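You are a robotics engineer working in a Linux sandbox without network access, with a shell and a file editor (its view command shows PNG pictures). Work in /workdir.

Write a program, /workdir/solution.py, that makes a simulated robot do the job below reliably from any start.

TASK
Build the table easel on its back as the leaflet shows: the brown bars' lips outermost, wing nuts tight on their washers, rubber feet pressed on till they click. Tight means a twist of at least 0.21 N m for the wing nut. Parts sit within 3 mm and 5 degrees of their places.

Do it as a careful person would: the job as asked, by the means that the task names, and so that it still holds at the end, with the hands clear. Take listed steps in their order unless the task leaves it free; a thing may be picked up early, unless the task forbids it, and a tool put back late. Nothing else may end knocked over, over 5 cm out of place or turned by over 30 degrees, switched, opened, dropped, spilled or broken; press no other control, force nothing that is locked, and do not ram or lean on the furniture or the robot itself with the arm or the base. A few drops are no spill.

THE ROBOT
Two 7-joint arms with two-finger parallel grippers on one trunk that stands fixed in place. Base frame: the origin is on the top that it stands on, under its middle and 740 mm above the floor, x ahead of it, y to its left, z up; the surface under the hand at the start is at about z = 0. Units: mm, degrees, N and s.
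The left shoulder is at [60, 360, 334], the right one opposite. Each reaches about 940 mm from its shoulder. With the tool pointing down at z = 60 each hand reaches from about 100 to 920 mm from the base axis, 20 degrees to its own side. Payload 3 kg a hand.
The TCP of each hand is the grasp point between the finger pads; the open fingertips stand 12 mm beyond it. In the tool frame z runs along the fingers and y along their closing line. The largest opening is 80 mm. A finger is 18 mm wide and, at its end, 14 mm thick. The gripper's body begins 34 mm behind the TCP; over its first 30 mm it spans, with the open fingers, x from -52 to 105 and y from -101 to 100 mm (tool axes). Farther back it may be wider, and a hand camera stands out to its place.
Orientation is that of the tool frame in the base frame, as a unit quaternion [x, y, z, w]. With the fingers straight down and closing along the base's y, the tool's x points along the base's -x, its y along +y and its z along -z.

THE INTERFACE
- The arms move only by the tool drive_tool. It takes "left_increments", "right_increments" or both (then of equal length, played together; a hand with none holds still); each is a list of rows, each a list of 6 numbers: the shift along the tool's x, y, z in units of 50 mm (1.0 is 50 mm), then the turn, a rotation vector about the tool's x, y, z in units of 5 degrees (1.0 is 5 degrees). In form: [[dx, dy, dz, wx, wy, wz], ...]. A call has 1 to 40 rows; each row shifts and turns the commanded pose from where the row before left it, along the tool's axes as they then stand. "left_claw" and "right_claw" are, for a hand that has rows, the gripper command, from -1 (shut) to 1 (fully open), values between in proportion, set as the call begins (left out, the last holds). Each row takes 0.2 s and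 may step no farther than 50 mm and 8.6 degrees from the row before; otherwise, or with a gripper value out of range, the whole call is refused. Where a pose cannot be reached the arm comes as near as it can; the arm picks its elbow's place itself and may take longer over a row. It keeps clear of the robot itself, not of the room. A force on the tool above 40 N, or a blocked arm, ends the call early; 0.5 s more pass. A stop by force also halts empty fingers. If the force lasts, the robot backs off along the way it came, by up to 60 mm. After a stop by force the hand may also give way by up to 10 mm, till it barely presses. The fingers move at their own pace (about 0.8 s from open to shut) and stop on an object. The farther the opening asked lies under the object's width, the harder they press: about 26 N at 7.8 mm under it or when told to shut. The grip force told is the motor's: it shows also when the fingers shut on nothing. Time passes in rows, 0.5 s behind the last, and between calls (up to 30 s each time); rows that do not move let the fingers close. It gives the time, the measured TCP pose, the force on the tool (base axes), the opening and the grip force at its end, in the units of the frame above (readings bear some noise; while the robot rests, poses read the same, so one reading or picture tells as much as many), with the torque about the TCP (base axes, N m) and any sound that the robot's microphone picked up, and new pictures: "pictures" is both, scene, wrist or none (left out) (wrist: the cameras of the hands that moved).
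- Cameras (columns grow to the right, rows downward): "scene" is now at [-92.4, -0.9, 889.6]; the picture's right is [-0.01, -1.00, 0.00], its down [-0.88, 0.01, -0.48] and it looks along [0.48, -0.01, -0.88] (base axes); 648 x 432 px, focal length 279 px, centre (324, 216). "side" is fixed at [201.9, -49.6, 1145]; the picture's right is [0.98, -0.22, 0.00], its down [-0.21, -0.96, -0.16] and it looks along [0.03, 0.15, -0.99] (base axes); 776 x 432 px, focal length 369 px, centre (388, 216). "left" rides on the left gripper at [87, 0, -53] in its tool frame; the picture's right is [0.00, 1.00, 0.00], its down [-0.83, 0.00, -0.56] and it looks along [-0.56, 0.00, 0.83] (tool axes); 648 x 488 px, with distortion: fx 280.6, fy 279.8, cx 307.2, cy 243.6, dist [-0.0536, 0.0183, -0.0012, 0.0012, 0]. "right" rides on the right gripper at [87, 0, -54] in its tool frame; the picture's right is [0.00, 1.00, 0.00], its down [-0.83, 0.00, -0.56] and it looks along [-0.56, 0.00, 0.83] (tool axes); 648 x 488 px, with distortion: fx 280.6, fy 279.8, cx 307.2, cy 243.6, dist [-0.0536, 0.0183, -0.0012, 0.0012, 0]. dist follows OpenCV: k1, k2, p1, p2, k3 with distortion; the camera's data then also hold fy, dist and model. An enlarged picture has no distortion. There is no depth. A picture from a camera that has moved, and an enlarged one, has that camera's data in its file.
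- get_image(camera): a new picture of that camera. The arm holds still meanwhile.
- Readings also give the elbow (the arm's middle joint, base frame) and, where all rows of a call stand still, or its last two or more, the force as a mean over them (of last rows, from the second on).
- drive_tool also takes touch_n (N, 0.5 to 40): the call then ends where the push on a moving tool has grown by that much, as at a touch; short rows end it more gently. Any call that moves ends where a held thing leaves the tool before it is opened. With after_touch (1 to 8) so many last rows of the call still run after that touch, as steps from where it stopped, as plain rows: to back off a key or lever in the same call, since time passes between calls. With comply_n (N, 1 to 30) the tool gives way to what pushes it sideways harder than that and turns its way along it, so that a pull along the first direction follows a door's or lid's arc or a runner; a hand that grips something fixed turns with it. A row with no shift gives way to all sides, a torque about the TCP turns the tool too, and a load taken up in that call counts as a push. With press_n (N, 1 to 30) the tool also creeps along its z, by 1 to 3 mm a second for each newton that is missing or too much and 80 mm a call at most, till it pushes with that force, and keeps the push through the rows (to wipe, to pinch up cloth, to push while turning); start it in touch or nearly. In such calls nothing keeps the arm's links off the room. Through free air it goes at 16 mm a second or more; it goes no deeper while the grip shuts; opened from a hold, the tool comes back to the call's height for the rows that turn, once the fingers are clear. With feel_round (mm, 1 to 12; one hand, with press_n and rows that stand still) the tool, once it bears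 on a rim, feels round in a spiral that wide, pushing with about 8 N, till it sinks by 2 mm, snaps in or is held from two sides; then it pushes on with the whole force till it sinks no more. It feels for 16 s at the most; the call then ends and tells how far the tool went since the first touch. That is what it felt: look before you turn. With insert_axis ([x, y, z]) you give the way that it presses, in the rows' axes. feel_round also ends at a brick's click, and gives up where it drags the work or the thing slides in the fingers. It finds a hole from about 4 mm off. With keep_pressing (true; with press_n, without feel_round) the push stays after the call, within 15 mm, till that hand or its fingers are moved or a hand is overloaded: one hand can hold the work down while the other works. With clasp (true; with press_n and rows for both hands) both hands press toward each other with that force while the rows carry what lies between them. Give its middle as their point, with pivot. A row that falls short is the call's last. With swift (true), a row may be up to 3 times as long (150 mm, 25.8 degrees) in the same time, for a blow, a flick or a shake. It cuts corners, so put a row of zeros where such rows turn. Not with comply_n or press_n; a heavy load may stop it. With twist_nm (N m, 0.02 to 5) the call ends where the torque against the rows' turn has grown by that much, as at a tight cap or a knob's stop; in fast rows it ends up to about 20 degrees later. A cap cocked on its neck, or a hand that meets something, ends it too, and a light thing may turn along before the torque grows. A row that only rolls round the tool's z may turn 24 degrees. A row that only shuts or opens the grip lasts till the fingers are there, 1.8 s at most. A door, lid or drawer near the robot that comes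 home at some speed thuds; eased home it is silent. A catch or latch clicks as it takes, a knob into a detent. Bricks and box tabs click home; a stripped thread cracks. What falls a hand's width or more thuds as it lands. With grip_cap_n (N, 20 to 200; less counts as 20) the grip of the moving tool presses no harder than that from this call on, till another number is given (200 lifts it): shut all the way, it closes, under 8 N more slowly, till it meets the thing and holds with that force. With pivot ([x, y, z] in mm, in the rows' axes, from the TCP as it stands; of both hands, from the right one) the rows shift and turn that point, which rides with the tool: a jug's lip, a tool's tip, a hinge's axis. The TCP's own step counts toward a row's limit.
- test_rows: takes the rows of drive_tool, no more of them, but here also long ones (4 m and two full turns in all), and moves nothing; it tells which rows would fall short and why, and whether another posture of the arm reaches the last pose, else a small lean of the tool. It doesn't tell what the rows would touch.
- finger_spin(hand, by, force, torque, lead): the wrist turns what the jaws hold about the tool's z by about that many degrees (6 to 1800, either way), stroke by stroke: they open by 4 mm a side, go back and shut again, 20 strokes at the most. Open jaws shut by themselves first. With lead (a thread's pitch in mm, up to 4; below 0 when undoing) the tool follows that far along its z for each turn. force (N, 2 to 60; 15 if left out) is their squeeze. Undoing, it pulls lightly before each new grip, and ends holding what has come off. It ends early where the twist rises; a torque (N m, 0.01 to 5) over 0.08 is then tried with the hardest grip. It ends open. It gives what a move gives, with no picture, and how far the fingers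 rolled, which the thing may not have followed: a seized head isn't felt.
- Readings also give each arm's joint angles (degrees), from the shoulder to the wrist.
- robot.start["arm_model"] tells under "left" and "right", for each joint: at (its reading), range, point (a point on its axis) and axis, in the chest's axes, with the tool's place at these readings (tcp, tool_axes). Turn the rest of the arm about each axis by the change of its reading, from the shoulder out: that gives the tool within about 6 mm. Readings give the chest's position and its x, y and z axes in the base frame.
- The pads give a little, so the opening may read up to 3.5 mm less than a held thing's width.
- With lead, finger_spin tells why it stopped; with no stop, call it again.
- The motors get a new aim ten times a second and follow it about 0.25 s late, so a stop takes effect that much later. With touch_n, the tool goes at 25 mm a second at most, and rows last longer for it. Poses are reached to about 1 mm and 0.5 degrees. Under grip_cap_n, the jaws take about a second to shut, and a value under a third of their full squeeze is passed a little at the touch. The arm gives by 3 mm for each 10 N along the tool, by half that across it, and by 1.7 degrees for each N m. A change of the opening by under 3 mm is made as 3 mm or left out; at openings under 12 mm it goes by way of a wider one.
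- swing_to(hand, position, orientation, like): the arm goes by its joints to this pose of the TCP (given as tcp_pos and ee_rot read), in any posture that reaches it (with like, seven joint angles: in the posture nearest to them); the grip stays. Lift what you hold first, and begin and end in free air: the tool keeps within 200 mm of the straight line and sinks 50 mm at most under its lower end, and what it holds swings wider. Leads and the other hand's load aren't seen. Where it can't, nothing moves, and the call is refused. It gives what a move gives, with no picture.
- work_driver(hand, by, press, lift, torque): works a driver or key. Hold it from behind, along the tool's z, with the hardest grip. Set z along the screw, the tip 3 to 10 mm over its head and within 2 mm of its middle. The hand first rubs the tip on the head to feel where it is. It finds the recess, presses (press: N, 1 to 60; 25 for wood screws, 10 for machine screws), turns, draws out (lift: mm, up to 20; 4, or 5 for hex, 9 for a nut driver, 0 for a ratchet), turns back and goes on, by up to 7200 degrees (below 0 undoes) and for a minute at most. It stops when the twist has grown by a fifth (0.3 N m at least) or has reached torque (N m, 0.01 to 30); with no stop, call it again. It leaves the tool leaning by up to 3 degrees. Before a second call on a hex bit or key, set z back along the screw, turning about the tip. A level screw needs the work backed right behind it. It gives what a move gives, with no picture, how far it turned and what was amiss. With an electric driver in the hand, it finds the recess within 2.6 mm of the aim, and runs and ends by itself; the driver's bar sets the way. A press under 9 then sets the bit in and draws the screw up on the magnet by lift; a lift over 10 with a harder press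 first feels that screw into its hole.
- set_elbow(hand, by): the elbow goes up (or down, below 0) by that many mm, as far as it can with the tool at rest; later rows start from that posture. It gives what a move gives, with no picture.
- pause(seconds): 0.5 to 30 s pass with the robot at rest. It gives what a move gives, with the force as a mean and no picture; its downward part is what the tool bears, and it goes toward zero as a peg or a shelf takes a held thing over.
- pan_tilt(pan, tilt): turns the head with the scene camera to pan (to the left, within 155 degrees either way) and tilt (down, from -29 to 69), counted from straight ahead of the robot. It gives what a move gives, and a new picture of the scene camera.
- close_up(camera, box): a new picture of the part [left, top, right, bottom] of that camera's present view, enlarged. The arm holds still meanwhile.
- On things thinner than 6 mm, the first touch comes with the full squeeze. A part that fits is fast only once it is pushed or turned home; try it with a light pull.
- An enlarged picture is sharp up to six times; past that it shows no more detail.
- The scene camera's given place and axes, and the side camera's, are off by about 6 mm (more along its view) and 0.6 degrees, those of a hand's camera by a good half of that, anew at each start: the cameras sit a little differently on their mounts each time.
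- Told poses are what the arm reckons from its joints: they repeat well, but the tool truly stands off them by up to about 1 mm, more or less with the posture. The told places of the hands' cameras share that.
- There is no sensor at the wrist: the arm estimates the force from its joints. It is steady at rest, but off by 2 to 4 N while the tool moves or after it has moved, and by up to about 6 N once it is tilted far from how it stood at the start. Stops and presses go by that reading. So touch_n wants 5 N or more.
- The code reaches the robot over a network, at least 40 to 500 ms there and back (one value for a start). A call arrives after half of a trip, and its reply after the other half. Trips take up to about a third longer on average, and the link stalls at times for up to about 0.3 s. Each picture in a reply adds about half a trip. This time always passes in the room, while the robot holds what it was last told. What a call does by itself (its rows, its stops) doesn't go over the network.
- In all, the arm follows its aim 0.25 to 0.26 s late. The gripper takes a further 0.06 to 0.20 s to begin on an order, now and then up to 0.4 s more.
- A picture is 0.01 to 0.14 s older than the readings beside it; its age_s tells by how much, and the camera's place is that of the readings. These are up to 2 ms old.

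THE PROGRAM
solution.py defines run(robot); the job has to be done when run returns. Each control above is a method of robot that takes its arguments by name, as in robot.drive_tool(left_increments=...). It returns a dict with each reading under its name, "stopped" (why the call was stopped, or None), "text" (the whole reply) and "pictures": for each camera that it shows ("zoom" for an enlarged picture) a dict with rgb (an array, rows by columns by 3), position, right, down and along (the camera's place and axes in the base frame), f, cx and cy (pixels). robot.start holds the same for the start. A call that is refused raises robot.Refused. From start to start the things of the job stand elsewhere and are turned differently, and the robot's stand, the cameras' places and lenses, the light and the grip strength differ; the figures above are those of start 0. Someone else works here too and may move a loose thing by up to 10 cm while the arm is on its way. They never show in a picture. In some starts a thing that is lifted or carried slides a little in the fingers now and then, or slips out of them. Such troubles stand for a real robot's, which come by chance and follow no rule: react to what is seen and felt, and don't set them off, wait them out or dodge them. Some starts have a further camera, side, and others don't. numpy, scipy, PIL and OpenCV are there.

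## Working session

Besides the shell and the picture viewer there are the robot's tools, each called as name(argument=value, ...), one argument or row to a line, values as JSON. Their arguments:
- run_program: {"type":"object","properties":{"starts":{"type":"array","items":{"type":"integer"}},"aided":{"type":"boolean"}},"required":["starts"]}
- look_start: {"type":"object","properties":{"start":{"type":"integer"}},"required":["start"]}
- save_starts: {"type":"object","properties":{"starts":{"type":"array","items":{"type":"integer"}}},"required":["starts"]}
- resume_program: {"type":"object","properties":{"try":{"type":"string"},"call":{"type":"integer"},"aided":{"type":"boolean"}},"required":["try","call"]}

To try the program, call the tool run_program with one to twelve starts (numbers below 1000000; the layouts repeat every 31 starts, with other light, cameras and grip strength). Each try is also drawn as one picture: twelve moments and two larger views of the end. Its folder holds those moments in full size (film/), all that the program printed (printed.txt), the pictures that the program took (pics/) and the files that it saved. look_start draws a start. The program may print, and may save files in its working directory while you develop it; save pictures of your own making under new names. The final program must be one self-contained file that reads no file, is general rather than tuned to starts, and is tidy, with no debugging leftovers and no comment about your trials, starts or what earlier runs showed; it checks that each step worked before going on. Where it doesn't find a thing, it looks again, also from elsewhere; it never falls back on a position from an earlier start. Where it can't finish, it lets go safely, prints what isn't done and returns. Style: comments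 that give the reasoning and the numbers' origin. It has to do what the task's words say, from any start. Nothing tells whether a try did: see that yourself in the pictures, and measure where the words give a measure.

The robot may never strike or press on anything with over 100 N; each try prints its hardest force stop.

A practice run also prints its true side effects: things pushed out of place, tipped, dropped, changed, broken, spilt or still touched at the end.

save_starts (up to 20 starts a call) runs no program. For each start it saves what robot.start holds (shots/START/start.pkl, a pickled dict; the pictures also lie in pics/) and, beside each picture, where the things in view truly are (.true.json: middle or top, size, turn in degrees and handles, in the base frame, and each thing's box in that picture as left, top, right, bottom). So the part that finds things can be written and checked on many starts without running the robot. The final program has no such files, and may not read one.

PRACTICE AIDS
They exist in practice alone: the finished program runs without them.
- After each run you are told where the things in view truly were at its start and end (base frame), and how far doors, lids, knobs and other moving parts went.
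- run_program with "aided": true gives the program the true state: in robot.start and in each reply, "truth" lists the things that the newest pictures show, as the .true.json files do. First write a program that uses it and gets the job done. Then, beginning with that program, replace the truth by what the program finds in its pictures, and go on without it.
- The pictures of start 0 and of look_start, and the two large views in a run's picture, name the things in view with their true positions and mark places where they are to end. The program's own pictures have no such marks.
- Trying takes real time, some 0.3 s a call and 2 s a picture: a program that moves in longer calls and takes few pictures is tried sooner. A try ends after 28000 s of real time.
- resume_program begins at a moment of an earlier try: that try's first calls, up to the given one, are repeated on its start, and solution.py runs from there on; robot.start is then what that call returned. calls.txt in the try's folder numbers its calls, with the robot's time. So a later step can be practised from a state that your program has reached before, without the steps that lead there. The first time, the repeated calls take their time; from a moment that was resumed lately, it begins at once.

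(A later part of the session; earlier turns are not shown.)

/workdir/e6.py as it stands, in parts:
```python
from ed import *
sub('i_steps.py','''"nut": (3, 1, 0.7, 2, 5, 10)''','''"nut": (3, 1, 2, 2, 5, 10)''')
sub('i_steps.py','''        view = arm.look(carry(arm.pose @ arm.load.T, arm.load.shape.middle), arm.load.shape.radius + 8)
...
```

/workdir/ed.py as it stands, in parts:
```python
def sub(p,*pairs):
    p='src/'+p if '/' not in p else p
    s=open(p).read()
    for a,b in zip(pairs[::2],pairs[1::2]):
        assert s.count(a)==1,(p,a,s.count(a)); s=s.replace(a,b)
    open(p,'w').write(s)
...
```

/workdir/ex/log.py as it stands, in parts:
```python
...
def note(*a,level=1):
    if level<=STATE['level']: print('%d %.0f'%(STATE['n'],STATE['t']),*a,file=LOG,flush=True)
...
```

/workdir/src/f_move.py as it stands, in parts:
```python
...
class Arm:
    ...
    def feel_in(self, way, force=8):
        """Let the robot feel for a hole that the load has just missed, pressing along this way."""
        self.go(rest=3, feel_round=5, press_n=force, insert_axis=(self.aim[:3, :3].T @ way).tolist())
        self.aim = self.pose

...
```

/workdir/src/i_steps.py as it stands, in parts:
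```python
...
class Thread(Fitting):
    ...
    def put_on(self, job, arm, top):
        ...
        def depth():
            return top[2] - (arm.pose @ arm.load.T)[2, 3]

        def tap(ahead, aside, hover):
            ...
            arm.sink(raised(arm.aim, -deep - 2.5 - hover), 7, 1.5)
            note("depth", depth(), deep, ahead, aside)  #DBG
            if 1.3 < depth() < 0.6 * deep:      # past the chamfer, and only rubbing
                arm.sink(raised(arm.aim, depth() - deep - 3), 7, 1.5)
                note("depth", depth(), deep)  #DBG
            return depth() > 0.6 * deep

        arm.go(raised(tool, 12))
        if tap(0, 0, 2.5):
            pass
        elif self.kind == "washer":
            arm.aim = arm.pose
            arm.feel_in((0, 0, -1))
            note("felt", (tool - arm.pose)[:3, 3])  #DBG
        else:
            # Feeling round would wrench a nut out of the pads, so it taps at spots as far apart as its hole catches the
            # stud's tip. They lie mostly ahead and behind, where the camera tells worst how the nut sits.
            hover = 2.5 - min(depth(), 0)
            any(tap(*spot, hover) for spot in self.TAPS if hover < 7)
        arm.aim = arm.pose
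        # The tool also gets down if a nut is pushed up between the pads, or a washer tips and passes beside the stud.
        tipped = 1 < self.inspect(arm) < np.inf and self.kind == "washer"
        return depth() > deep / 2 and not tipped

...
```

```bash
cd /workdir && cat src/j_job.py
```

```text
# ---------------------------------------------------------------- the job

def label(hand, load):
    """A key that is the same where a part sits alike in the same hand."""
    return hand, None if load is None else (load.T.round(1) + 0.0).tobytes()


def plain_offers(kind):
    """As Job.offers, for a part that has first been set down where it is easily taken."""
    return [list(itertools.product(HANDS, sample_loads(kind)))]


class Job(Handler):
    def __init__(self, robot):
        link = Link(robot)
        super().__init__(link, Bench(link))
        self.done = 0           # how many of the steps are
        self.spoilt = []        # the places of the easel at which the step in hand got stuck

    def find(self, kind):
        """The loose parts of a kind, the surest first; if none is known, the whole table is looked over again."""
        if not self.bench.of_kind(kind):
            self.bench.survey()
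        parts = self.bench.of_kind(kind)
        if not parts:
            raise Trouble(f"no {kind} is to be seen")
        return [part for part in parts if part.sure] or sorted(parts, key=lambda part: -part.score)

    @property
    def frame(self):
        return self.find("frame")[0]

    def advance(self, by):
        """Count the step in hand as done (by 1), or the one before it as undone (by -1)."""
        kind = STEPS[self.done + min(by, 0)].kind
        if kind:
            self.bench.kit[kind] -= by
        self.done, self.tries, self.spoilt = self.done + by, 0, []
        self.bench.shapes["frame"] = easel(self.done)
        for frame in self.bench.of_kind("frame"):
            frame.shape = easel(self.done)

    def site(self, index=None, F=None, without=()):
        """The room as it will be at a step, with the easel at F."""
        index, F = self.done if index is None else index, self.frame.T if F is None else F
        used_up = {step.kind for step in STEPS[self.done:index + 1]} - {step.kind for step in STEPS[index + 1:]}
        loose = self.bench.space(*without, *[part for part in self.bench.parts if part.kind in used_up | {"frame"}])
        return Site(F, loose, loose.plus(easel(index).at(F)))

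    def offers(self, kind):
        """For each loose part of a kind, the plainest ways in which it can sit in a hand, as (hand, load)."""
        step, space, found = next(step for step in STEPS if step.kind == kind), self.bench.space(self.frame), []
        for part in self.find(kind) if self.bench.of_kind(kind) else ():
            picks = {}
            for pick in self.picks(part, lambda hand, load: step.suits(load) and label(hand, load) not in picks, space):
                picks[label(pick.plan.hand, part.at(pick.grasp.held))] = pick
                if len(picks) == 5:
                    break
            found.append([(pick.plan.hand, part.at(pick.grasp.held)) for pick in picks.values()
                          if pick.cost < min(pick.cost for pick in picks.values()) + 2.5] or plain_offers(kind)[0])
        return found or plain_offers(kind)

    def lasts(self, F, most, limit, offers, quorum):
        """How many of the coming steps, up to most, can be done with the easel at F and no more awkwardly than limit.

        quorum is all or any: with which of the parts that are on offer a step has to be possible.
        """
        def able(hand, load):
            if label(hand, load) not in known:
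                way = step.way(site, hand, load)
                known[label(hand, load)] = way and max(plan.cost for plan in way if plan) < limit
            return known[label(hand, load)]

        for count, step in enumerate(STEPS[self.done:self.done + most]):
            site, known = self.site(self.done + count, F), {}
            if not quorum(any(itertools.starmap(able, offer)) for offer in offers(step.kind)):
                return count
        return most

    def workplaces(self, roomy=True):
        """Free poses for the easel, from the middle of the strip that both arms reach outward."""
        space, shape, yaw_now = self.bench.space(self.frame), easel(self.done), heading(self.frame.T[:, 0])
        outline = np.vstack([shape.cloud[::3] * (1, 1, 0) + step for step in lathe([(12, 0)], sides=4)])
        spots = sorted(itertools.product(range(200, 480, 25), range(-600, 440, 40), range(0, 360, 30)),
                       key=lambda s: abs(s[0] - 305) / 60 + abs(s[1]) / 100 + abs(wrap(s[2] - yaw_now)) / 200)
        # In a roomy place the finished easel leaves room for a hand at each small part that still has to be taken up.
        middle = shift(350)
        finished = Space().plus(easel(len(STEPS)).at(middle), 6)
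        tools = [[pick.grasp.tool for pick in itertools.islice(self.picks(part, space=space), 8)]
                 for part in self.bench.parts if part.kind in SMALL and roomy]
        for x, y, yaw in spots:
            T = flat(x, y, 0, yaw)
            if (space.headroom(T, outline)[0] >= 0 and self.bench.on_table(carry(T, outline))
                    and all(any(finished.takes(middle @ inv(T) @ raised(tool, 1), 30) for tool in some) for some in tools if some)):
                yield T

    def make_room(self, stuck):
        """Move the easel, if the work is stuck or cannot go on where it lies, to where the most steps can be done."""
        step, left, now = STEPS[self.done], len(STEPS) - self.done, self.frame.T
        stage = sum(other.stage == step.stage for other in STEPS[self.done:])
        # Before a stage begins all of it should be possible; later the next step will do.
        wanted = stage if STEPS[self.done - 1].stage != step.stage else 1
        offers, self.spoilt = lru_cache(None)(self.offers), self.spoilt + [now] * stuck
        for limit, on_offer, quorum in ((2.5, offers, all), (4, offers, any), (MOST_AWKWARD, offers, any), (MOST_AWKWARD, plain_offers, any)):
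            # A move has to be worth it, so the place where it lies is judged more leniently.
            least = 0 if stuck else self.lasts(now, wanted, limit + 1.5, on_offer, quorum if step.kind == "washer" else any)
            if least == wanted:
                return
            places, best, terms = [], least, (on_offer, quorum)
            for F in itertools.islice(self.workplaces(on_offer is offers), 400):
                fresh = all(norm(untwist(inv(T) @ F)) > 25 for T in [now, *self.spoilt])
                count = self.lasts(F, left, limit, *terms) if fresh else 0
                if count > max(best - 2, least):
                    # It will be set down a few mm off, and that must not matter.
                    for off in (4, -4):
                        count = self.lasts(shift(off, off) @ F, count, limit + 1, *terms)
                    places += [(count, F)] * (count > least)
                    best = max(best, count)
                if best >= min(left, stage + 6) or sum(count >= stage for count, _ in places) > 5:
                    break
            if self.move(self.frame, [F for _, F in sorted(places, key=lambda place: -place[0])]) or least:
                return
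        self.barred.clear()
        # Failing all that, a loose part that is in the easel's way has to give way instead.
        zone = Space().plus(self.reserved(), 20)
        intruders = [part for part in self.bench.parts if part.kind not in ("frame", "board") and zone.height(carry(part.T, part.shape.cloud)).any()]
        if not any(self.move(part, self.free_poses(part, part.middle, [part.T] if part.rolled else None)) for part in intruders):
            raise Trouble("no place was found for the easel")

    def deliveries(self, step, part):
        """(pick, way) for the picks after which the same hand can do the step."""
        site, ways = self.site(without=[part]), {}

        def way(hand, load):
            if label(hand, load) not in ways:
                ways[label(hand, load)] = step.way(site, hand, load)
            return ways[label(hand, load)]

        return ((pick, way(pick.plan.hand, part.at(pick.grasp.held))) for pick in self.picks(part, way))

    def improve(self, step, part, goal):
        """Bring a part that cannot be used as it lies one move nearer to that. Tells whether it did."""
        near = (goal + part.middle) / 2 + (80, 0, 0)
        if part.rolled:
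            return self.topple(part) or self.move(part, self.free_poses(part, near, [turn("x", roll_of(part.T))]),
                                                  lambda T: self.sweep_plan(part.at(T)))
        if self.move(part, self.free_poses(part, near), lambda T: any(self.deliveries(step, part.at(T)))):
            return True
        # One that lies on its side in a cramped place first has to come out of there as it lies.
        return lean(part.T) > 30 and self.move(part, self.free_poses(part, near, [part.T]), lambda T: any(self.picks(part.at(T))))

    def uncover(self, part):
        """Move a loose neighbour that keeps the hands off a part. Tells whether there was one."""
        for other in sorted(self.bench.parts, key=lambda other: norm(other.middle - part.middle)):
            if (other is not part and other.kind not in ("frame", "board") and other.sure
                    and norm(other.middle - part.middle) < other.shape.radius + part.shape.radius + 60
                    and any(self.picks(part, space=self.bench.space(other), firm=False))):
                spots = self.free_poses(other, other.middle, [other.T] if lean(other.T) > 30 else None)
                if self.move(other, (T for T in spots if norm(T[:3, 3] - part.middle) > other.shape.radius + part.shape.radius + 90)):
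                    return True
        return False

    def fetch(self, step):
        """Take up a part for the step, and give the way to do it. A part that lies badly is first set down better."""
        def reached(space):
            return any(any(self.picks(part, space=space, firm=firm)) for part in parts for firm in (True, False))

        for _ in range(6):
            goal = carry(self.frame.T, step.place[:3, 3])
            parts = sorted(self.find(step.kind), key=lambda part: norm(part.middle - goal))
            for part in parts:
                options = sorted(itertools.islice(self.deliveries(step, part), 4), key=lambda o: o[0].cost + o[1].plan.cost + self.whim())
                if options:
                    space = self.bench.space(part)
                    pick, way = preferred(options, lambda o: self.stays_low(space, o[0], o[1].plan), 4)
                    note("fetch", step.name, pick.plan.hand, part.middle, "costs %.1f %.1f %.1f" % (pick.grasp.cost, pick.plan.cost, way.plan.cost))  #DBG
                    self.take(pick)
                    return way
            if any(self.improve(step, part, goal) for part in parts):
                continue
            if self.barred:
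                self.barred.clear()
            elif (not self.lasts(self.frame.T, 1, MOST_AWKWARD, plain_offers, any)
                  or (reached(self.bench.space(self.frame)) and not reached(self.bench.space()))):
                self.make_room(True)
            elif not any(map(self.uncover, parts)):
                break
        raise Trouble(f"no {step.kind} could be reached", parts[0].middle)

    def withdraw(self):
        """Let go of what is not being carried, and get both hands up."""
        for arm in self.arms.values():
            arm.aim, arm.anchored = arm.pose, False
            if arm.load is None and arm.aim[2, 3] < LOW:
                arm.let_go(8)
        self.link.lift(LOW + 14, 10)

    def unload(self):
        for arm in self.arms.values():
            if arm.load is not None:
                self.put_aside(arm)

    def recover(self, trouble):
        """Get both hands up, look again where things may have changed, and set down what the hands carry."""
        self.withdraw()
        self.check_landing(trouble.point)
        if trouble.point is not None:
            self.bench.search(trouble.point)
        self.unload()

    def check_landing(self, point):
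        """A part that left the fingers near its place may have gone on all the same."""
        step = STEPS[self.done]
        if self.bench.lacks(step.kind) and self.bench.of_kind("frame") and not any(arm.load for arm in self.arms.values()):
            goal = carry(self.frame.T, step.place[:3, 3])
            near = point is None or norm((goal - point)[:2]) < SHAPES[step.kind].radius + 30
            arm = near and self.bench.overlook(goal, (130, 180, 260))
            if arm:
                self.bench.measure(arm, self.frame)
                if step.sight(arm, self.frame.T) is not None:
                    self.advance(1)

    def tidy(self, step):
        """See to it that a part for the step is known, and that none lies loose on the easel."""
        if step.kind and not self.bench.of_kind(step.kind):
            self.bench.survey()
        if step.kind in SMALL and not self.bench.of_kind(step.kind):    # it may have rolled under the easel
            was = self.frame.middle
            self.move(self.frame, (F for F in self.workplaces() if norm(F[:3, 3] - was) > 150))
            self.bench.search(was)
        under = Space().plus(self.frame.solids)
        for part in [part for part in self.bench.parts if part.floor > PLY and part.sure and under.height(part.middle)]:
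            self.move(part, self.free_poses(part, part.middle + (80, 0, 0)))

    def do(self, step):
        self.tidy(step)
        self.make_room(self.tries // 3 > len(self.spoilt))      # after every third failure a step is tried in another place
        if step.kind:
            way = self.fetch(step)
        else:
            ways = [step.way(self.site(), hand, None) for hand in HANDS]
            way = min(filter(None, ways), key=lambda way: way.plan.cost + way.holder.cost + self.whim(), default=None)
            if not way:
                raise Trouble("there was no room to turn a nut")
        step.carry_out(self, way)
        self.advance(1)

    def build(self):
        """Do the steps in order, with up to 12 tries for each and 60 troubles in all. Gives the one that stopped the work, if any did."""
        trouble, troubles = None, 0
        while self.done < len(STEPS) and self.tries < 12 and troubles < 60:
            try:
                if trouble:
                    self.recover(trouble)
                elif self.bench.table is not None:
                    note("STEP", STEPS[self.done].name)  #DBG
                    self.do(STEPS[self.done])
                else:
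                    self.bench.survey()
                trouble = None
            except (Trouble, ValueError, cv2.error) as caught:      # a picture that no fit can use is a failed try as well
                note("TROUBLE", caught)  #DBG
                points = [getattr(event, "point", None) for event in (caught, trouble)]
                # What was not looked at again after the last trouble still has to be.
                trouble = Trouble(str(caught), next((point for point in points if point is not None), None))
                troubles, self.tries = troubles + 1, self.tries + 1
        return trouble

    def stand_back(self):
        """Set down what the hands still carry, and take them well clear."""
        def park():
            for arm in [*self.arms.values()] * 2:       # one may have to wait for the other
                arm.park(self.bench.space())

        for action in (self.withdraw, self.unload, park):
            try:
                action()
            except Trouble as trouble:
                print(f"While standing back, {trouble}.")


def run(robot):
    job = Job(robot)
    try:
        trouble = job.build()
    finally:
        job.stand_back()
    if trouble:
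        print(f"Stopped because {trouble}. Not done:", ", ".join(step.name for step in STEPS[job.done:]))
    else:
        print("The easel is built.")
    note("RESULT", job.done, len(STEPS), trouble)  #DBG
```

```bash
cd /workdir && cat > e7.py <<'EOF'
from ed import *
sub('i_steps.py','''        if tap(0, 0, 2.5):
            pass
        elif self.kind == "washer":
            arm.aim = arm.pose
            arm.feel_in((0, 0, -1))
            note("felt", (tool - arm.pose)[:3, 3])  #DBG
        else:
            # Feeling round would wrench a nut out of the pads, so it taps at spots as far apart as its hole catches the
            # stud's tip. They lie mostly ahead and behind, where the camera tells worst how the nut sits.
            hover = 2.5 - min(depth(), 0)
            any(tap(*spot, hover) for spot in self.TAPS if hover < 7)
''','''        missed = not tap(0, 0, 2.5)
        if missed and self.kind == "washer":
            arm.aim = arm.pose
            arm.feel_in((0, 0, -1))
            note("felt", (tool - arm.pose)[:3, 3])  #DBG
        elif missed and depth() > -4.5:
            # Feeling round would wrench a nut out of the pads, so it taps at spots as far apart as its hole catches the
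            # stud's tip. They lie mostly ahead and behind, where the camera tells worst how the nut sits.
            hover = 2.5 - min(depth(), 0)
            for spot in self.TAPS:
                if tap(*spot, hover):
                    break
''')
EOF
python e7.py && cat src/h_grasp.py
```

```text
# ---------------------------------------------------------------- grasps

# held is the part's pose in the tool frame; width is the opening that the fingers should stop at.
# Only a firm grasp places the part in the fingers well enough to fit it.
Grasp = namedtuple("Grasp", "tool held opening width cost firm")
# Close to the table the hand can tilt this far before its camera or its body touches.
TILT_RANGE = (-36, 55)
TILTS = (0, 20, -20, 36, -36, 54)
# Where each piece of wood may be taken, along its x and nearest to its balance first, and its width there.
WOOD_GRIPS = {"frame": ((0, -25, 25), 22), "mast": ((20, -15, 55, 100, -55), 20), "leg": ((-15, 15, -45, 45, -70), 18),
              "ledge": ((0, 30, -30, 62, -62), 24), "bar": ((0, 20, -20), 24)}


def tip_depth(tilt):
    """How far the fingertips' lowest corner is under the TCP."""
    return 12 * np.cos(np.radians(tilt)) + 9 * abs(np.sin(np.radians(tilt)))


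def pinch(point, tips, yaw, tilt):
    """The tool over point, with the fingertips' lowest corner at the height tips.

    Past a tilt of 37 degrees that corner would lie ahead of the point, so the tool stands back.
    """
    back = max(0, 12 * np.sin(np.radians(tilt)) - 9 * np.cos(np.radians(tilt)))
    return flat(*point[:2], tips + tip_depth(tilt), yaw) @ down((-back, 0, 0), 0, tilt)


def squared_to(T, tool):
    """The pose of a round part, turned about its own axis so that its y lies along the closing line."""
    return T @ turn("z", heading(T[:3, :3].T @ tool[:3, 1]) - 90)


def shows_hole(shape, held):
    """Whether the hand's camera looks into one of a held stick's holes, by which it tells where the stick sits."""
    T = inv(MOUNT) @ held
    return any(abs(y) < 0.7 * z and -T[:3, 2] @ (x, y, z) > 0.6 * norm((x, y, z)) for x, y, z in carry(T, shape.holes))


def pinches(part):
    """(tool, the part's pose, width, cost) for each way to take a part as it lies."""
    T, floor = part.T, part.floor
    if part.kind in WOOD:
        spots, width = WOOD_GRIPS[part.kind]
        for (rank, x), yaw, tilt in itertools.product(enumerate(spots), () if part.rolled else (0, 180), TILTS):
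            tool = pinch((x, 0), 2, yaw, tilt)
            blind = part.kind in STICKS and not shows_hole(part.shape, inv(tool))
            yield T @ tool, T, width, 0.4 * rank + (tilt / 22) ** 2 + 2.5 * blind
    elif part.kind == "washer":
        # The fingers close along the row of perches, and reach 3 mm under the washer if there is room.
        perched = floor > BOARD_TOP + 4
        for yaw, tilt in itertools.product(range(0, 360, 30), (0, 12, -12, 24, -24, 36, -36) if perched else (0,)):
            tool = pinch(part.middle, floor - (3 + abs(tilt) / 12) * perched, heading(T[:, 0]) + yaw, tilt)
            yield tool, squared_to(T, tool), 17, 2 * abs(np.cos(np.radians(yaw))) * perched + abs(tilt) / 8
    elif part.kind == "nut" and abs(T[2, 1]) < 0.55:
        # By the boss, with the wings between the pads.
        boss = carry(T, (0, 0, NUT_BOSS / 2))
        for side, tilt in itertools.product((90, -90), TILTS):
            tool = pinch(boss, max(boss[2] - 2, floor + 1), heading(T[:, 1]) + side, tilt)
            yield tool, T, 12, np.degrees(np.arccos(np.clip(-tool[:3, 2] @ T[:3, 2], -1, 1))) / 10
    elif part.kind == "nut":
        # A nut on its side is taken by the wings' tips, with the fingers square to the wings.
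        for tilt in (-28, -36, -20):
            yield pinch(carry(T, (0, 0, 13)), floor, heading(T[:, 2]), tilt), T, NUT_SPAN, abs(tilt + 28) / 8
    elif 45 < lean(T) < 135:
        # A lying foot: the pads stay 4 mm behind its mouth, so as to stay off the leg's shoulder.
        for tilt in TILTS:
            ahead = 9 * np.cos(np.radians(tilt)) + 12 * max(np.sin(np.radians(tilt)), 0)
            tool = pinch(carry(T, (0, 0, 4 + ahead)), floor + 2, heading(-T[:, 2]), tilt)
            yield tool, squared_to(T, tool), 16, abs(tilt - 30) / 20
    else:
        # A standing foot is taken with the hand tilted fully one way, so that it lies level at full tilt the other way.
        for yaw, tilt in itertools.product(range(0, 360, 30), TILTS):
            tool = pinch(part.middle, floor + 4.5, yaw, tilt)
            yield tool, squared_to(T, tool), 16, abs(tilt) / 40


def nip(part, tool):
    """By how much the pads fail to reach 3 mm past the core of a small part, which would then squirt out of them."""
    core = {"nut": [(0, 0, 3), (0, 0, 6), (11, 0, 10), (-11, 0, 10)], "foot": [(0, 0, z) for z in (3, 10, 17)]}
    x, _, z = carry(inv(tool) @ part.T, core.get(part.kind, np.zeros((0, 3)))).T
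    return np.maximum(np.maximum(abs(x) - 6, z - 9), 0).min(initial=9 * (part.kind in core))


def makeshifts(part):
    """As pinches, for a part in a cramped place or on its side: holds that will do to bring it out into the open."""
    T, shape = part.T, part.shape
    # A hold is a point of the part, the hand's yaw against it, the fingertips' height over its floor, and a cost.
    holds = []
    if part.kind in STICKS:
        holds = [(shape.middle + (share * (shape.radius - 12), 0, 0), yaw, 2, 2 * abs(share))
                 for share in np.linspace(-1, 1, 9) for yaw in (0, 180)]
        if part.kind in ("ledge", "bar") and not part.rolled:       # by its lip
            lip = {"ledge": (0, 20, -20, 38, -38), "bar": (0,)}[part.kind]
            holds += [((x, 8, 0), yaw, PLY + 2, 1 + abs(x) / 20) for x in lip for yaw in (0, 180) + (90, 270) * (part.kind == "bar")]
    elif part.kind in ("nut", "foot"):
        # From any side; a part that stands may also be taken high up, with the fingertips over the board's edge.
        holds = [(shape.middle, yaw, lift, (yaw % 90 > 0) + lift / 10)
                 for yaw in range(0, 360, 15) for lift in (1, BOARD_TOP + 2)[:1 + (abs(T[2, 2]) > 0.95)]]
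    for point, yaw, lift, cost in holds:
        way = flat(*carry(T, point)[:2], 0, heading(T[:, 0 if abs(T[2, 0]) < 0.5 else 1]) + yaw)
        slab = carry(inv(way) @ T, shape.cloud)
        slab = slab[abs(slab[:, 0]) < 9.5]              # what comes between the pads
        tips = slab[:, 2].min() + lift
        across = slab[slab[:, 2] > tips + 2, 1]
        # The hand can also stand back from a small part, and take it with one edge of its pads or a nut by one wing;
        # or it can stand aside, and draw the part in as it shuts.
        stances = [(0, 0)]
        if part.kind in SMALL:
            stances += [(5, 0), (-5, 0), (0, 12), (0, -12), (0, 22), (0, -22)]
        if part.kind == "nut" and T[2, 2] > 0.95 and (yaw + 15) % 180 <= 30:
            stances += [(11, 0), (-11, 0), (15, 0), (-15, 0)]
        for (back, aside), tilt in itertools.product(stances if len(across) else (), TILTS):
            tool = pinch(carry(way, (back, (across.min() + across.max()) / 2 + aside, 0)), tips, heading(way[:, 0]), tilt)
            yield (tool, shift(*aside * way[:3, 1]) @ T, max(round(np.ptp(across)), 6) + 2 * abs(aside),
                   cost + abs(tilt) / 25 + abs(back) / 3 + abs(aside) / 2 + (np.ptp(across) < 6) + 2 * nip(part, tool))


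def grasps(part, space, firm=True):
    """The ways to take a part that there is room for, plainest first; with the fingers well open if they can be."""
    found = []
    for tool, T, width, cost in (pinches if firm else makeshifts)(part):
        room = next((room for room in (16, 9) if width + room <= 80 and space.takes(raised(tool, 1), width + room)), None)
        if room:
            found.append(Grasp(tool, inv(tool) @ T, width + room, width, cost + (16 - room) / 5, firm))
    return sorted(found, key=lambda grasp: grasp.cost)


@lru_cache(None)
def sample_loads(kind):
    """How a part that lies in its plain way will sit in the hand, to plan for steps ahead."""
    if kind is None:
        return [None]
    part = Part(kind, SHAPES[kind], shift(z=PERCH_TOP * (kind == "washer")))
    tilts = (-36, 54) if kind == "foot" else (0, 0) if kind in WOOD else (0,)
    found = grasps(part, Space())
    return [part.at([grasp.held for grasp in found if abs(grasp.tool[2, 0] - np.sin(np.radians(tilt))) < 0.01][index * (tilt == 0)])
            for index, tilt in enumerate(tilts)]


def landing(load, T, leeway=12):
    """The tool's pose that sets its load down as at T, as nearly as the hand can tilt; None if not within leeway."""
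    wanted = T @ inv(load.T)
    yaw = heading(wanted[:, 1]) + 90
    along = flat(0, 0, 0, yaw)[:3, 0]
    tilt = np.clip(np.degrees(np.arctan2(wanted[:3, 2] @ along, -wanted[2, 2])), *TILT_RANGE)
    tool = down((0, 0, 0), yaw, tilt)
    part = load.at(tool @ load.T)
    # A nut rights itself from 47 degrees, where its weight passes over the boss's rim.
    if norm(untwist(inv(T) @ part.T)[3:]) > max(leeway, 40 * (load.kind == "nut")):
        return None
    lowest = min(carry(part.T, part.shape.corners)[:, 2].min(), -tip_depth(tilt))
    return shift(*(load.at(T).middle - part.middle)[:2], -lowest) @ tool


def preferred(options, good, most):
    """The first good one among so many options, or else the very first; None if there is none."""
    first = None
    for option in itertools.islice(options, most):
        if good(option):
            return option
        first = first or option
    return first


Pick = namedtuple("Pick", "part grasp plan cost")


class Handler:
    """Takes parts up and sets them down, with whichever hand can."""

    def __init__(self, link, bench):
        self.link, self.arms, self.bench = link, link.arms, bench
        self.tries = 0          # how often the step in hand has failed
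        self.barred = []        # the picks that have failed since the last one that worked

    def whim(self):
        """A random addition to a plan's cost, so that what keeps failing is tried in other ways."""
        return CHANCE.random() * 1.5 * self.tries

    def picks(self, part, useful=lambda hand, load: True, space=None, firm=True):
        """The picks that there is room for and that an arm can reach, plainest first."""
        space = space or self.bench.space()
        hands = sorted(HANDS, key=lambda hand: norm(SHOULDER[hand] - part.middle))
        options = itertools.product(grasps(part, space, firm)[:300], (0,) if firm else (0, 6), hands)
        for grasp, slack, hand in sorted(options, key=lambda option: option[0].cost + option[1] / 2):
            tool = grasp.tool
            if any(pick.plan.hand == hand and norm(untwist(inv(tool) @ pick.grasp.tool) / (1, 1, 1, 2, 2, 2)) < 12 for pick in self.barred):
                continue
            # From the hover the camera sees the part past the fingertips; a lowered camera needs more height.
            ways = [[raised(tool, 100 if part.kind in WOOD or tool[2, 0] < -0.1 else 52), tool]]
            # Close to its own base an arm has no room to hover, and comes in from farther out.
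            outside = shift(*70 * outward(tool)) @ raised(tool, 100)
            if not firm and space.takes(raised(outside, -50), grasp.opening):
                ways.append([outside, raised(tool, 56), tool])
            if useful(hand, part.at(grasp.held)):
                plan = next(filter(None, (space.plan(hand, poses, slack=slack) for poses in ways)), None)
                if plan:
                    yield Pick(part, grasp, plan, grasp.cost + plan.cost + slack / 2)

    def close_on(self, arm, tool, least, most, floor=0):
        """Lower the open fingers to tool and shut them on something of a width in that range."""
        # Where the fingertips have to go right down to what the part lies on, they feel for it.
        skim = abs(carry(tool, hand_points(0))[:, 2].min() - floor) < 0.8
        arm.sink(raised(tool, -4 * skim), 7, 4)
        if arm.pose[2, 3] > tool[2, 3] + 2.5:
            raise Trouble("something was in the fingers' way", tool[:3, 3])
        if skim:
            arm.aim = arm.pose
            arm.rise(0.5)
        arm.grip(0)
        note("grip", arm.opening, least, most, (arm.pose - tool)[:3, 3])  #DBG
        if not least < arm.opening < most:
            raise Trouble("the fingers did not close on the part as they should", tool[:3, 3])

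    def take(self, pick):
        """Carry out a pick; gives the arm, with the part lifted."""
        def unlike(grasp):
            return norm(untwist(inv(pick.grasp.tool) @ grasp.tool)) + abs(grasp.opening - pick.grasp.opening) / 4

        part, before, arm = pick.part, pick.part.middle, self.arms[pick.plan.hand]
        self.barred.append(pick)
        arm.travel(self.bench.space(), pick.plan)
        arm.grip(pick.grasp.opening)
        self.bench.locate(arm, part)
        # Two looks differ by a mm or two, and that must not undo a pick for which there was just room.
        for space in [self.bench.space()] + [Space()] * int(norm(part.middle - before) < 4):
            grasp = min(grasps(part, space, pick.grasp.firm), key=unlike, default=None)
            if grasp and unlike(grasp) < 20:
                break
        else:
            raise Trouble(f"the {part.kind} lies otherwise than it seemed")
        bend = [raised(grasp.tool, 56)] * (len(pick.plan.poses) > 2)
        if not arm.passes(*bend, grasp.tool):
            raise Stuck(f"the {arm.hand} arm cannot get at the {part.kind}")
        arm.go(*bend, raised(grasp.tool, 30), opening=min(grasp.opening, pick.grasp.opening + 2))
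        # A nut that is taken by its wings' tips may roll over, and then hangs by its boss just as well.
        exact = grasp.firm and grasp.width != NUT_SPAN
        self.close_on(arm, grasp.tool, grasp.width - 3.5 if exact else EMPTY, grasp.width + 3.5, part.floor)
        # The fingers centre and square the part; only the tool's misses along x and z remain.
        miss = (inv(arm.pose) @ grasp.tool)[:3, 3]
        arm.load = part.at(shift(miss[0], 0, miss[2]) @ grasp.held)
        if part.kind in WOOD:
            # Wood that someone has moved along its length since the last look fills the fingers just the same.
            held, support = arm.measure_load(arm.look(carry(arm.pose, (30, 0, 0)), 300), (10, 3, 1, 1, 1.5, 2), (5, 3, 1.5, 0.8))
            if support < 0.45:
                arm.load = None
                raise Trouble(f"the {part.kind} does not sit in the fingers as it should", part.middle)
            arm.load.T = held
        self.bench.parts.remove(part)
        self.barred.clear()
        away = bend + pick.plan.poses[:1] if bend else [at_least(arm.aim, LOW)]
        arm.go(*[raised(arm.aim, by) for by in (6, 13, 22)], *away, step=20)
        return arm

    def hold(self, frame, *plans):
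        """Grip one of the easel's sticks at the last pose of one of these plans, and stay there."""
        arm = self.arms[plans[0].hand]
        grip = inv(frame.T) @ arm.travel(self.bench.space(), *plans).poses[-1]
        arm.grip(34)
        self.bench.locate(arm, frame)
        arm.go(raised(frame.T @ grip, 30))
        self.close_on(arm, frame.T @ grip, 15, 22)
        arm.anchored = True
        return arm

    @staticmethod
    def stays_low(space, pick, plan):
        """Whether plain rows, low over the table, lead from a pick to a plan."""
        hand, grasp = plan.hand, pick.grasp
        router = Router(space, hand, grasp.width, pick.part.at(grasp.held), parked_posture(OTHER[hand]), min(BERTHS))
        return any(router.by_rows(pick.plan.path[-1], grasp.tool, plan, (LOW, 105)))

    def drop_plan(self, space, hand, load, T, leeway=12):
        tool = landing(load, T, leeway)
        if tool is not None and space.takes(raised(tool, 1), 50):
            return space.plan(hand, [at_least(raised(tool, 40), LOW), tool])
        return None

    def set_down(self, arm, plan, T):
        """Lower an arm's load till it touches, let go, and look how it has come to lie."""
        arm.travel(self.bench.space(), plan)
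        tool, part = plan.poses[-1], arm.load.at(T)
        arm.go(raised(tool, 36))
        # A load that hangs askew touches early; some more push brings it level, or at least no harm.
        if not arm.sink(raised(tool, 6), 7):
            arm.sink(raised(tool, -4), 6, 1.7)
        elif part.kind in SMALL and self.tries < 6:
            self.bench.felt.append(lathe([(35, 0), (35, 30)], shift(*tool[:2, 3])))
            raise Trouble("something lay where a part was to be set down")
        else:
            arm.sink(tool, 10, 2)
        note("set down", part.kind, (arm.pose - tool)[:3, 3])  #DBG
        arm.aim = arm.pose
        arm.let_go()
        self.bench.parts.append(part)
        arm.go(at_least(raised(arm.aim, 40), LOW + 20), step=15)
        self.bench.measure(arm, part)

    def reserved(self):
        """The solids of the easel as it will lie when it is finished."""
        return [solid for frame in self.bench.of_kind("frame") for solid in easel(len(STEPS)).at(frame.T)]

    def free_poses(self, part, near, rests=None):
        """Poses on the mat with room for a part and the fingers round it, nearest to a point first."""
        space = self.bench.space(part).plus(self.reserved())
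        rests = [part.shape.resting(rest) for rest in rests or [np.eye(4)] + [turn("y", 87), turn("y", -87)] * (part.kind == "foot")]
        ring = np.vstack([carry(rests[0], part.shape.cloud) * (1, 1, 0) + step for step in lathe([(28, 0)], sides=8)])
        spots = np.array(list(itertools.product(range(210, 470, 40), range(-800, 600, 40)))) + CHANCE.uniform(-20, 20, 2)
        for spot_xy, yaw in itertools.product(spots[norm(spots - near[:2]).argsort()], range(0, 360, 45)):
            T = flat(*spot_xy, 0, yaw)
            if self.bench.on_table(carry(T, ring)) and space.headroom(T, ring)[0] >= 0:
                yield from (T @ rest for rest in rests)

    def move(self, part, poses, wanted=lambda T: True):
        """Move a part to the first of these poses that is wanted and that a hand can bring it to. Tells whether it did."""
        space, poses, picks = self.bench.space(part), list(itertools.islice(poses, 600)), []
        for rest in {tuple(T[2, :3].round(1)): T for T in poses[:3]}.values():      # each way to lie asks for its own picks
            firm, makeshift = (self.picks(part, lambda _, load: landing(load, rest) is not None, firm=firm) for firm in (True, False))
            picks += list(itertools.islice(firm, 10)) or itertools.islice(makeshift, 10)
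        picks.sort(key=lambda pick: pick.cost + self.whim() + 9 * (not pick.grasp.firm))

        def options():
            for T in poses if picks else ():
                plans = ((pick, self.drop_plan(space, pick.plan.hand, part.at(pick.grasp.held), T), T) for pick in picks)
                found = list(itertools.islice((option for option in plans if option[1]), 2))
                yield from found if found and wanted(T) else ()

        option = preferred(options(), lambda option: self.stays_low(space, *option[:2]), 10 if part.kind in WOOD else 4)
        if option:
            pick, plan, T = option
            note("move", part.kind, pick.plan.hand, T[:3, 3], heading(T[:, 0]), "" if pick.grasp.firm else "makeshift %d/%d slack %d" % (pick.grasp.width, np.degrees(np.arcsin(pick.grasp.tool[2, 0])), pick.plan.slack))  #DBG
            arm = self.take(pick)
            self.set_down(arm, self.drop_plan(space, arm.hand, arm.load, T) or plan, T)
        return bool(option)

    def put_aside(self, arm):
        """Set down whatever an arm carries, at the nearest free spot: in its plain way, or else in any way."""
        space = self.bench.space()
        ways = [None, *[[rest] for rest in RESTS[arm.load.kind][1:]], [turn("x", roll_of(arm.aim @ arm.load.T))]]
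        for leeway, rests in itertools.product((12, 35, 180), ways):
            for T in itertools.islice(self.free_poses(arm.load, arm.aim[:3, 3], rests), 400):
                plan = self.drop_plan(space, arm.hand, arm.load, T, leeway)
                if plan:
                    return self.set_down(arm, plan, T)
        raise Trouble("there was no room to set a part down")

    def sweep_plan(self, part):
        """A plan to tip a rolled part over toward its plain way to lie, with the inside of one open finger.

        Against a level push the pad's friction holds the part's face down, and the part only slides; so the
        finger climbs as that face has to, from 3 mm before the part till it is just over the edge.
        """
        space, corners = self.bench.space(part), part.solids[0]
        along = flat(0, 0, 0, heading(part.T[:, 0]))
        push = along[:3, 1] * np.sign(roll_of(part.T))
        if space.headroom([shift(*by * push) @ part.T for by in (0, 15, 30)], part.shape.cloud).min() < -1:
            return None
        aside = {"ledge": 56, "bar": 23}.get(part.kind, 0)       # a lip would swing up against a finger in the middle
        behind = (part.middle - corners) @ push
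        edge = corners[behind > behind.max() - 1, 2].max()      # the height of the edge that the finger meets
        for x, yaw, tilt, hand in itertools.product(CHANCE.permutation([aside, -aside]), (0, 180), TILTS[:3], HANDS):
            point = part.middle + x * along[:3, 0] + (37 - behind.max()) * push
            start = pinch(point, edge - 11, heading(along[:, 0]) + yaw, tilt)
            crest, end = (shift(*by * push) @ raised(start, 12.5) for by in (16, 24))
            plan = (space.takes(start, 80) and space.takes(raised(end, -8), 80)
                    and space.plan(hand, [raised(start, 90), start, crest, end, raised(end, 70)], 1))
            if plan:
                return plan
        return None

    def topple(self, part):
        """Tip a part over, if there is room to. Tells whether there was."""
        plan = self.sweep_plan(part)
        if plan:
            arm, before = self.arms[plan.hand], part.middle
            note("move", "topple " + part.kind, plan.hand, part.middle, roll_of(part.T))  #DBG
            arm.travel(self.bench.space(), plan)
            arm.grip(80)
            self.bench.locate(arm, part)
            _, start, crest, end, above = (shift(*part.middle - before) @ T for T in plan.poses)
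            arm.go(raised(start, 25))
            if arm.sink(start, 7) or arm.go(crest, end, step=4, touch_n=8):
                raise Trouble("something was in the fingers' way", part.middle)
            arm.go(above, step=15)
            self.bench.search(part.middle)
        return bool(plan)
```

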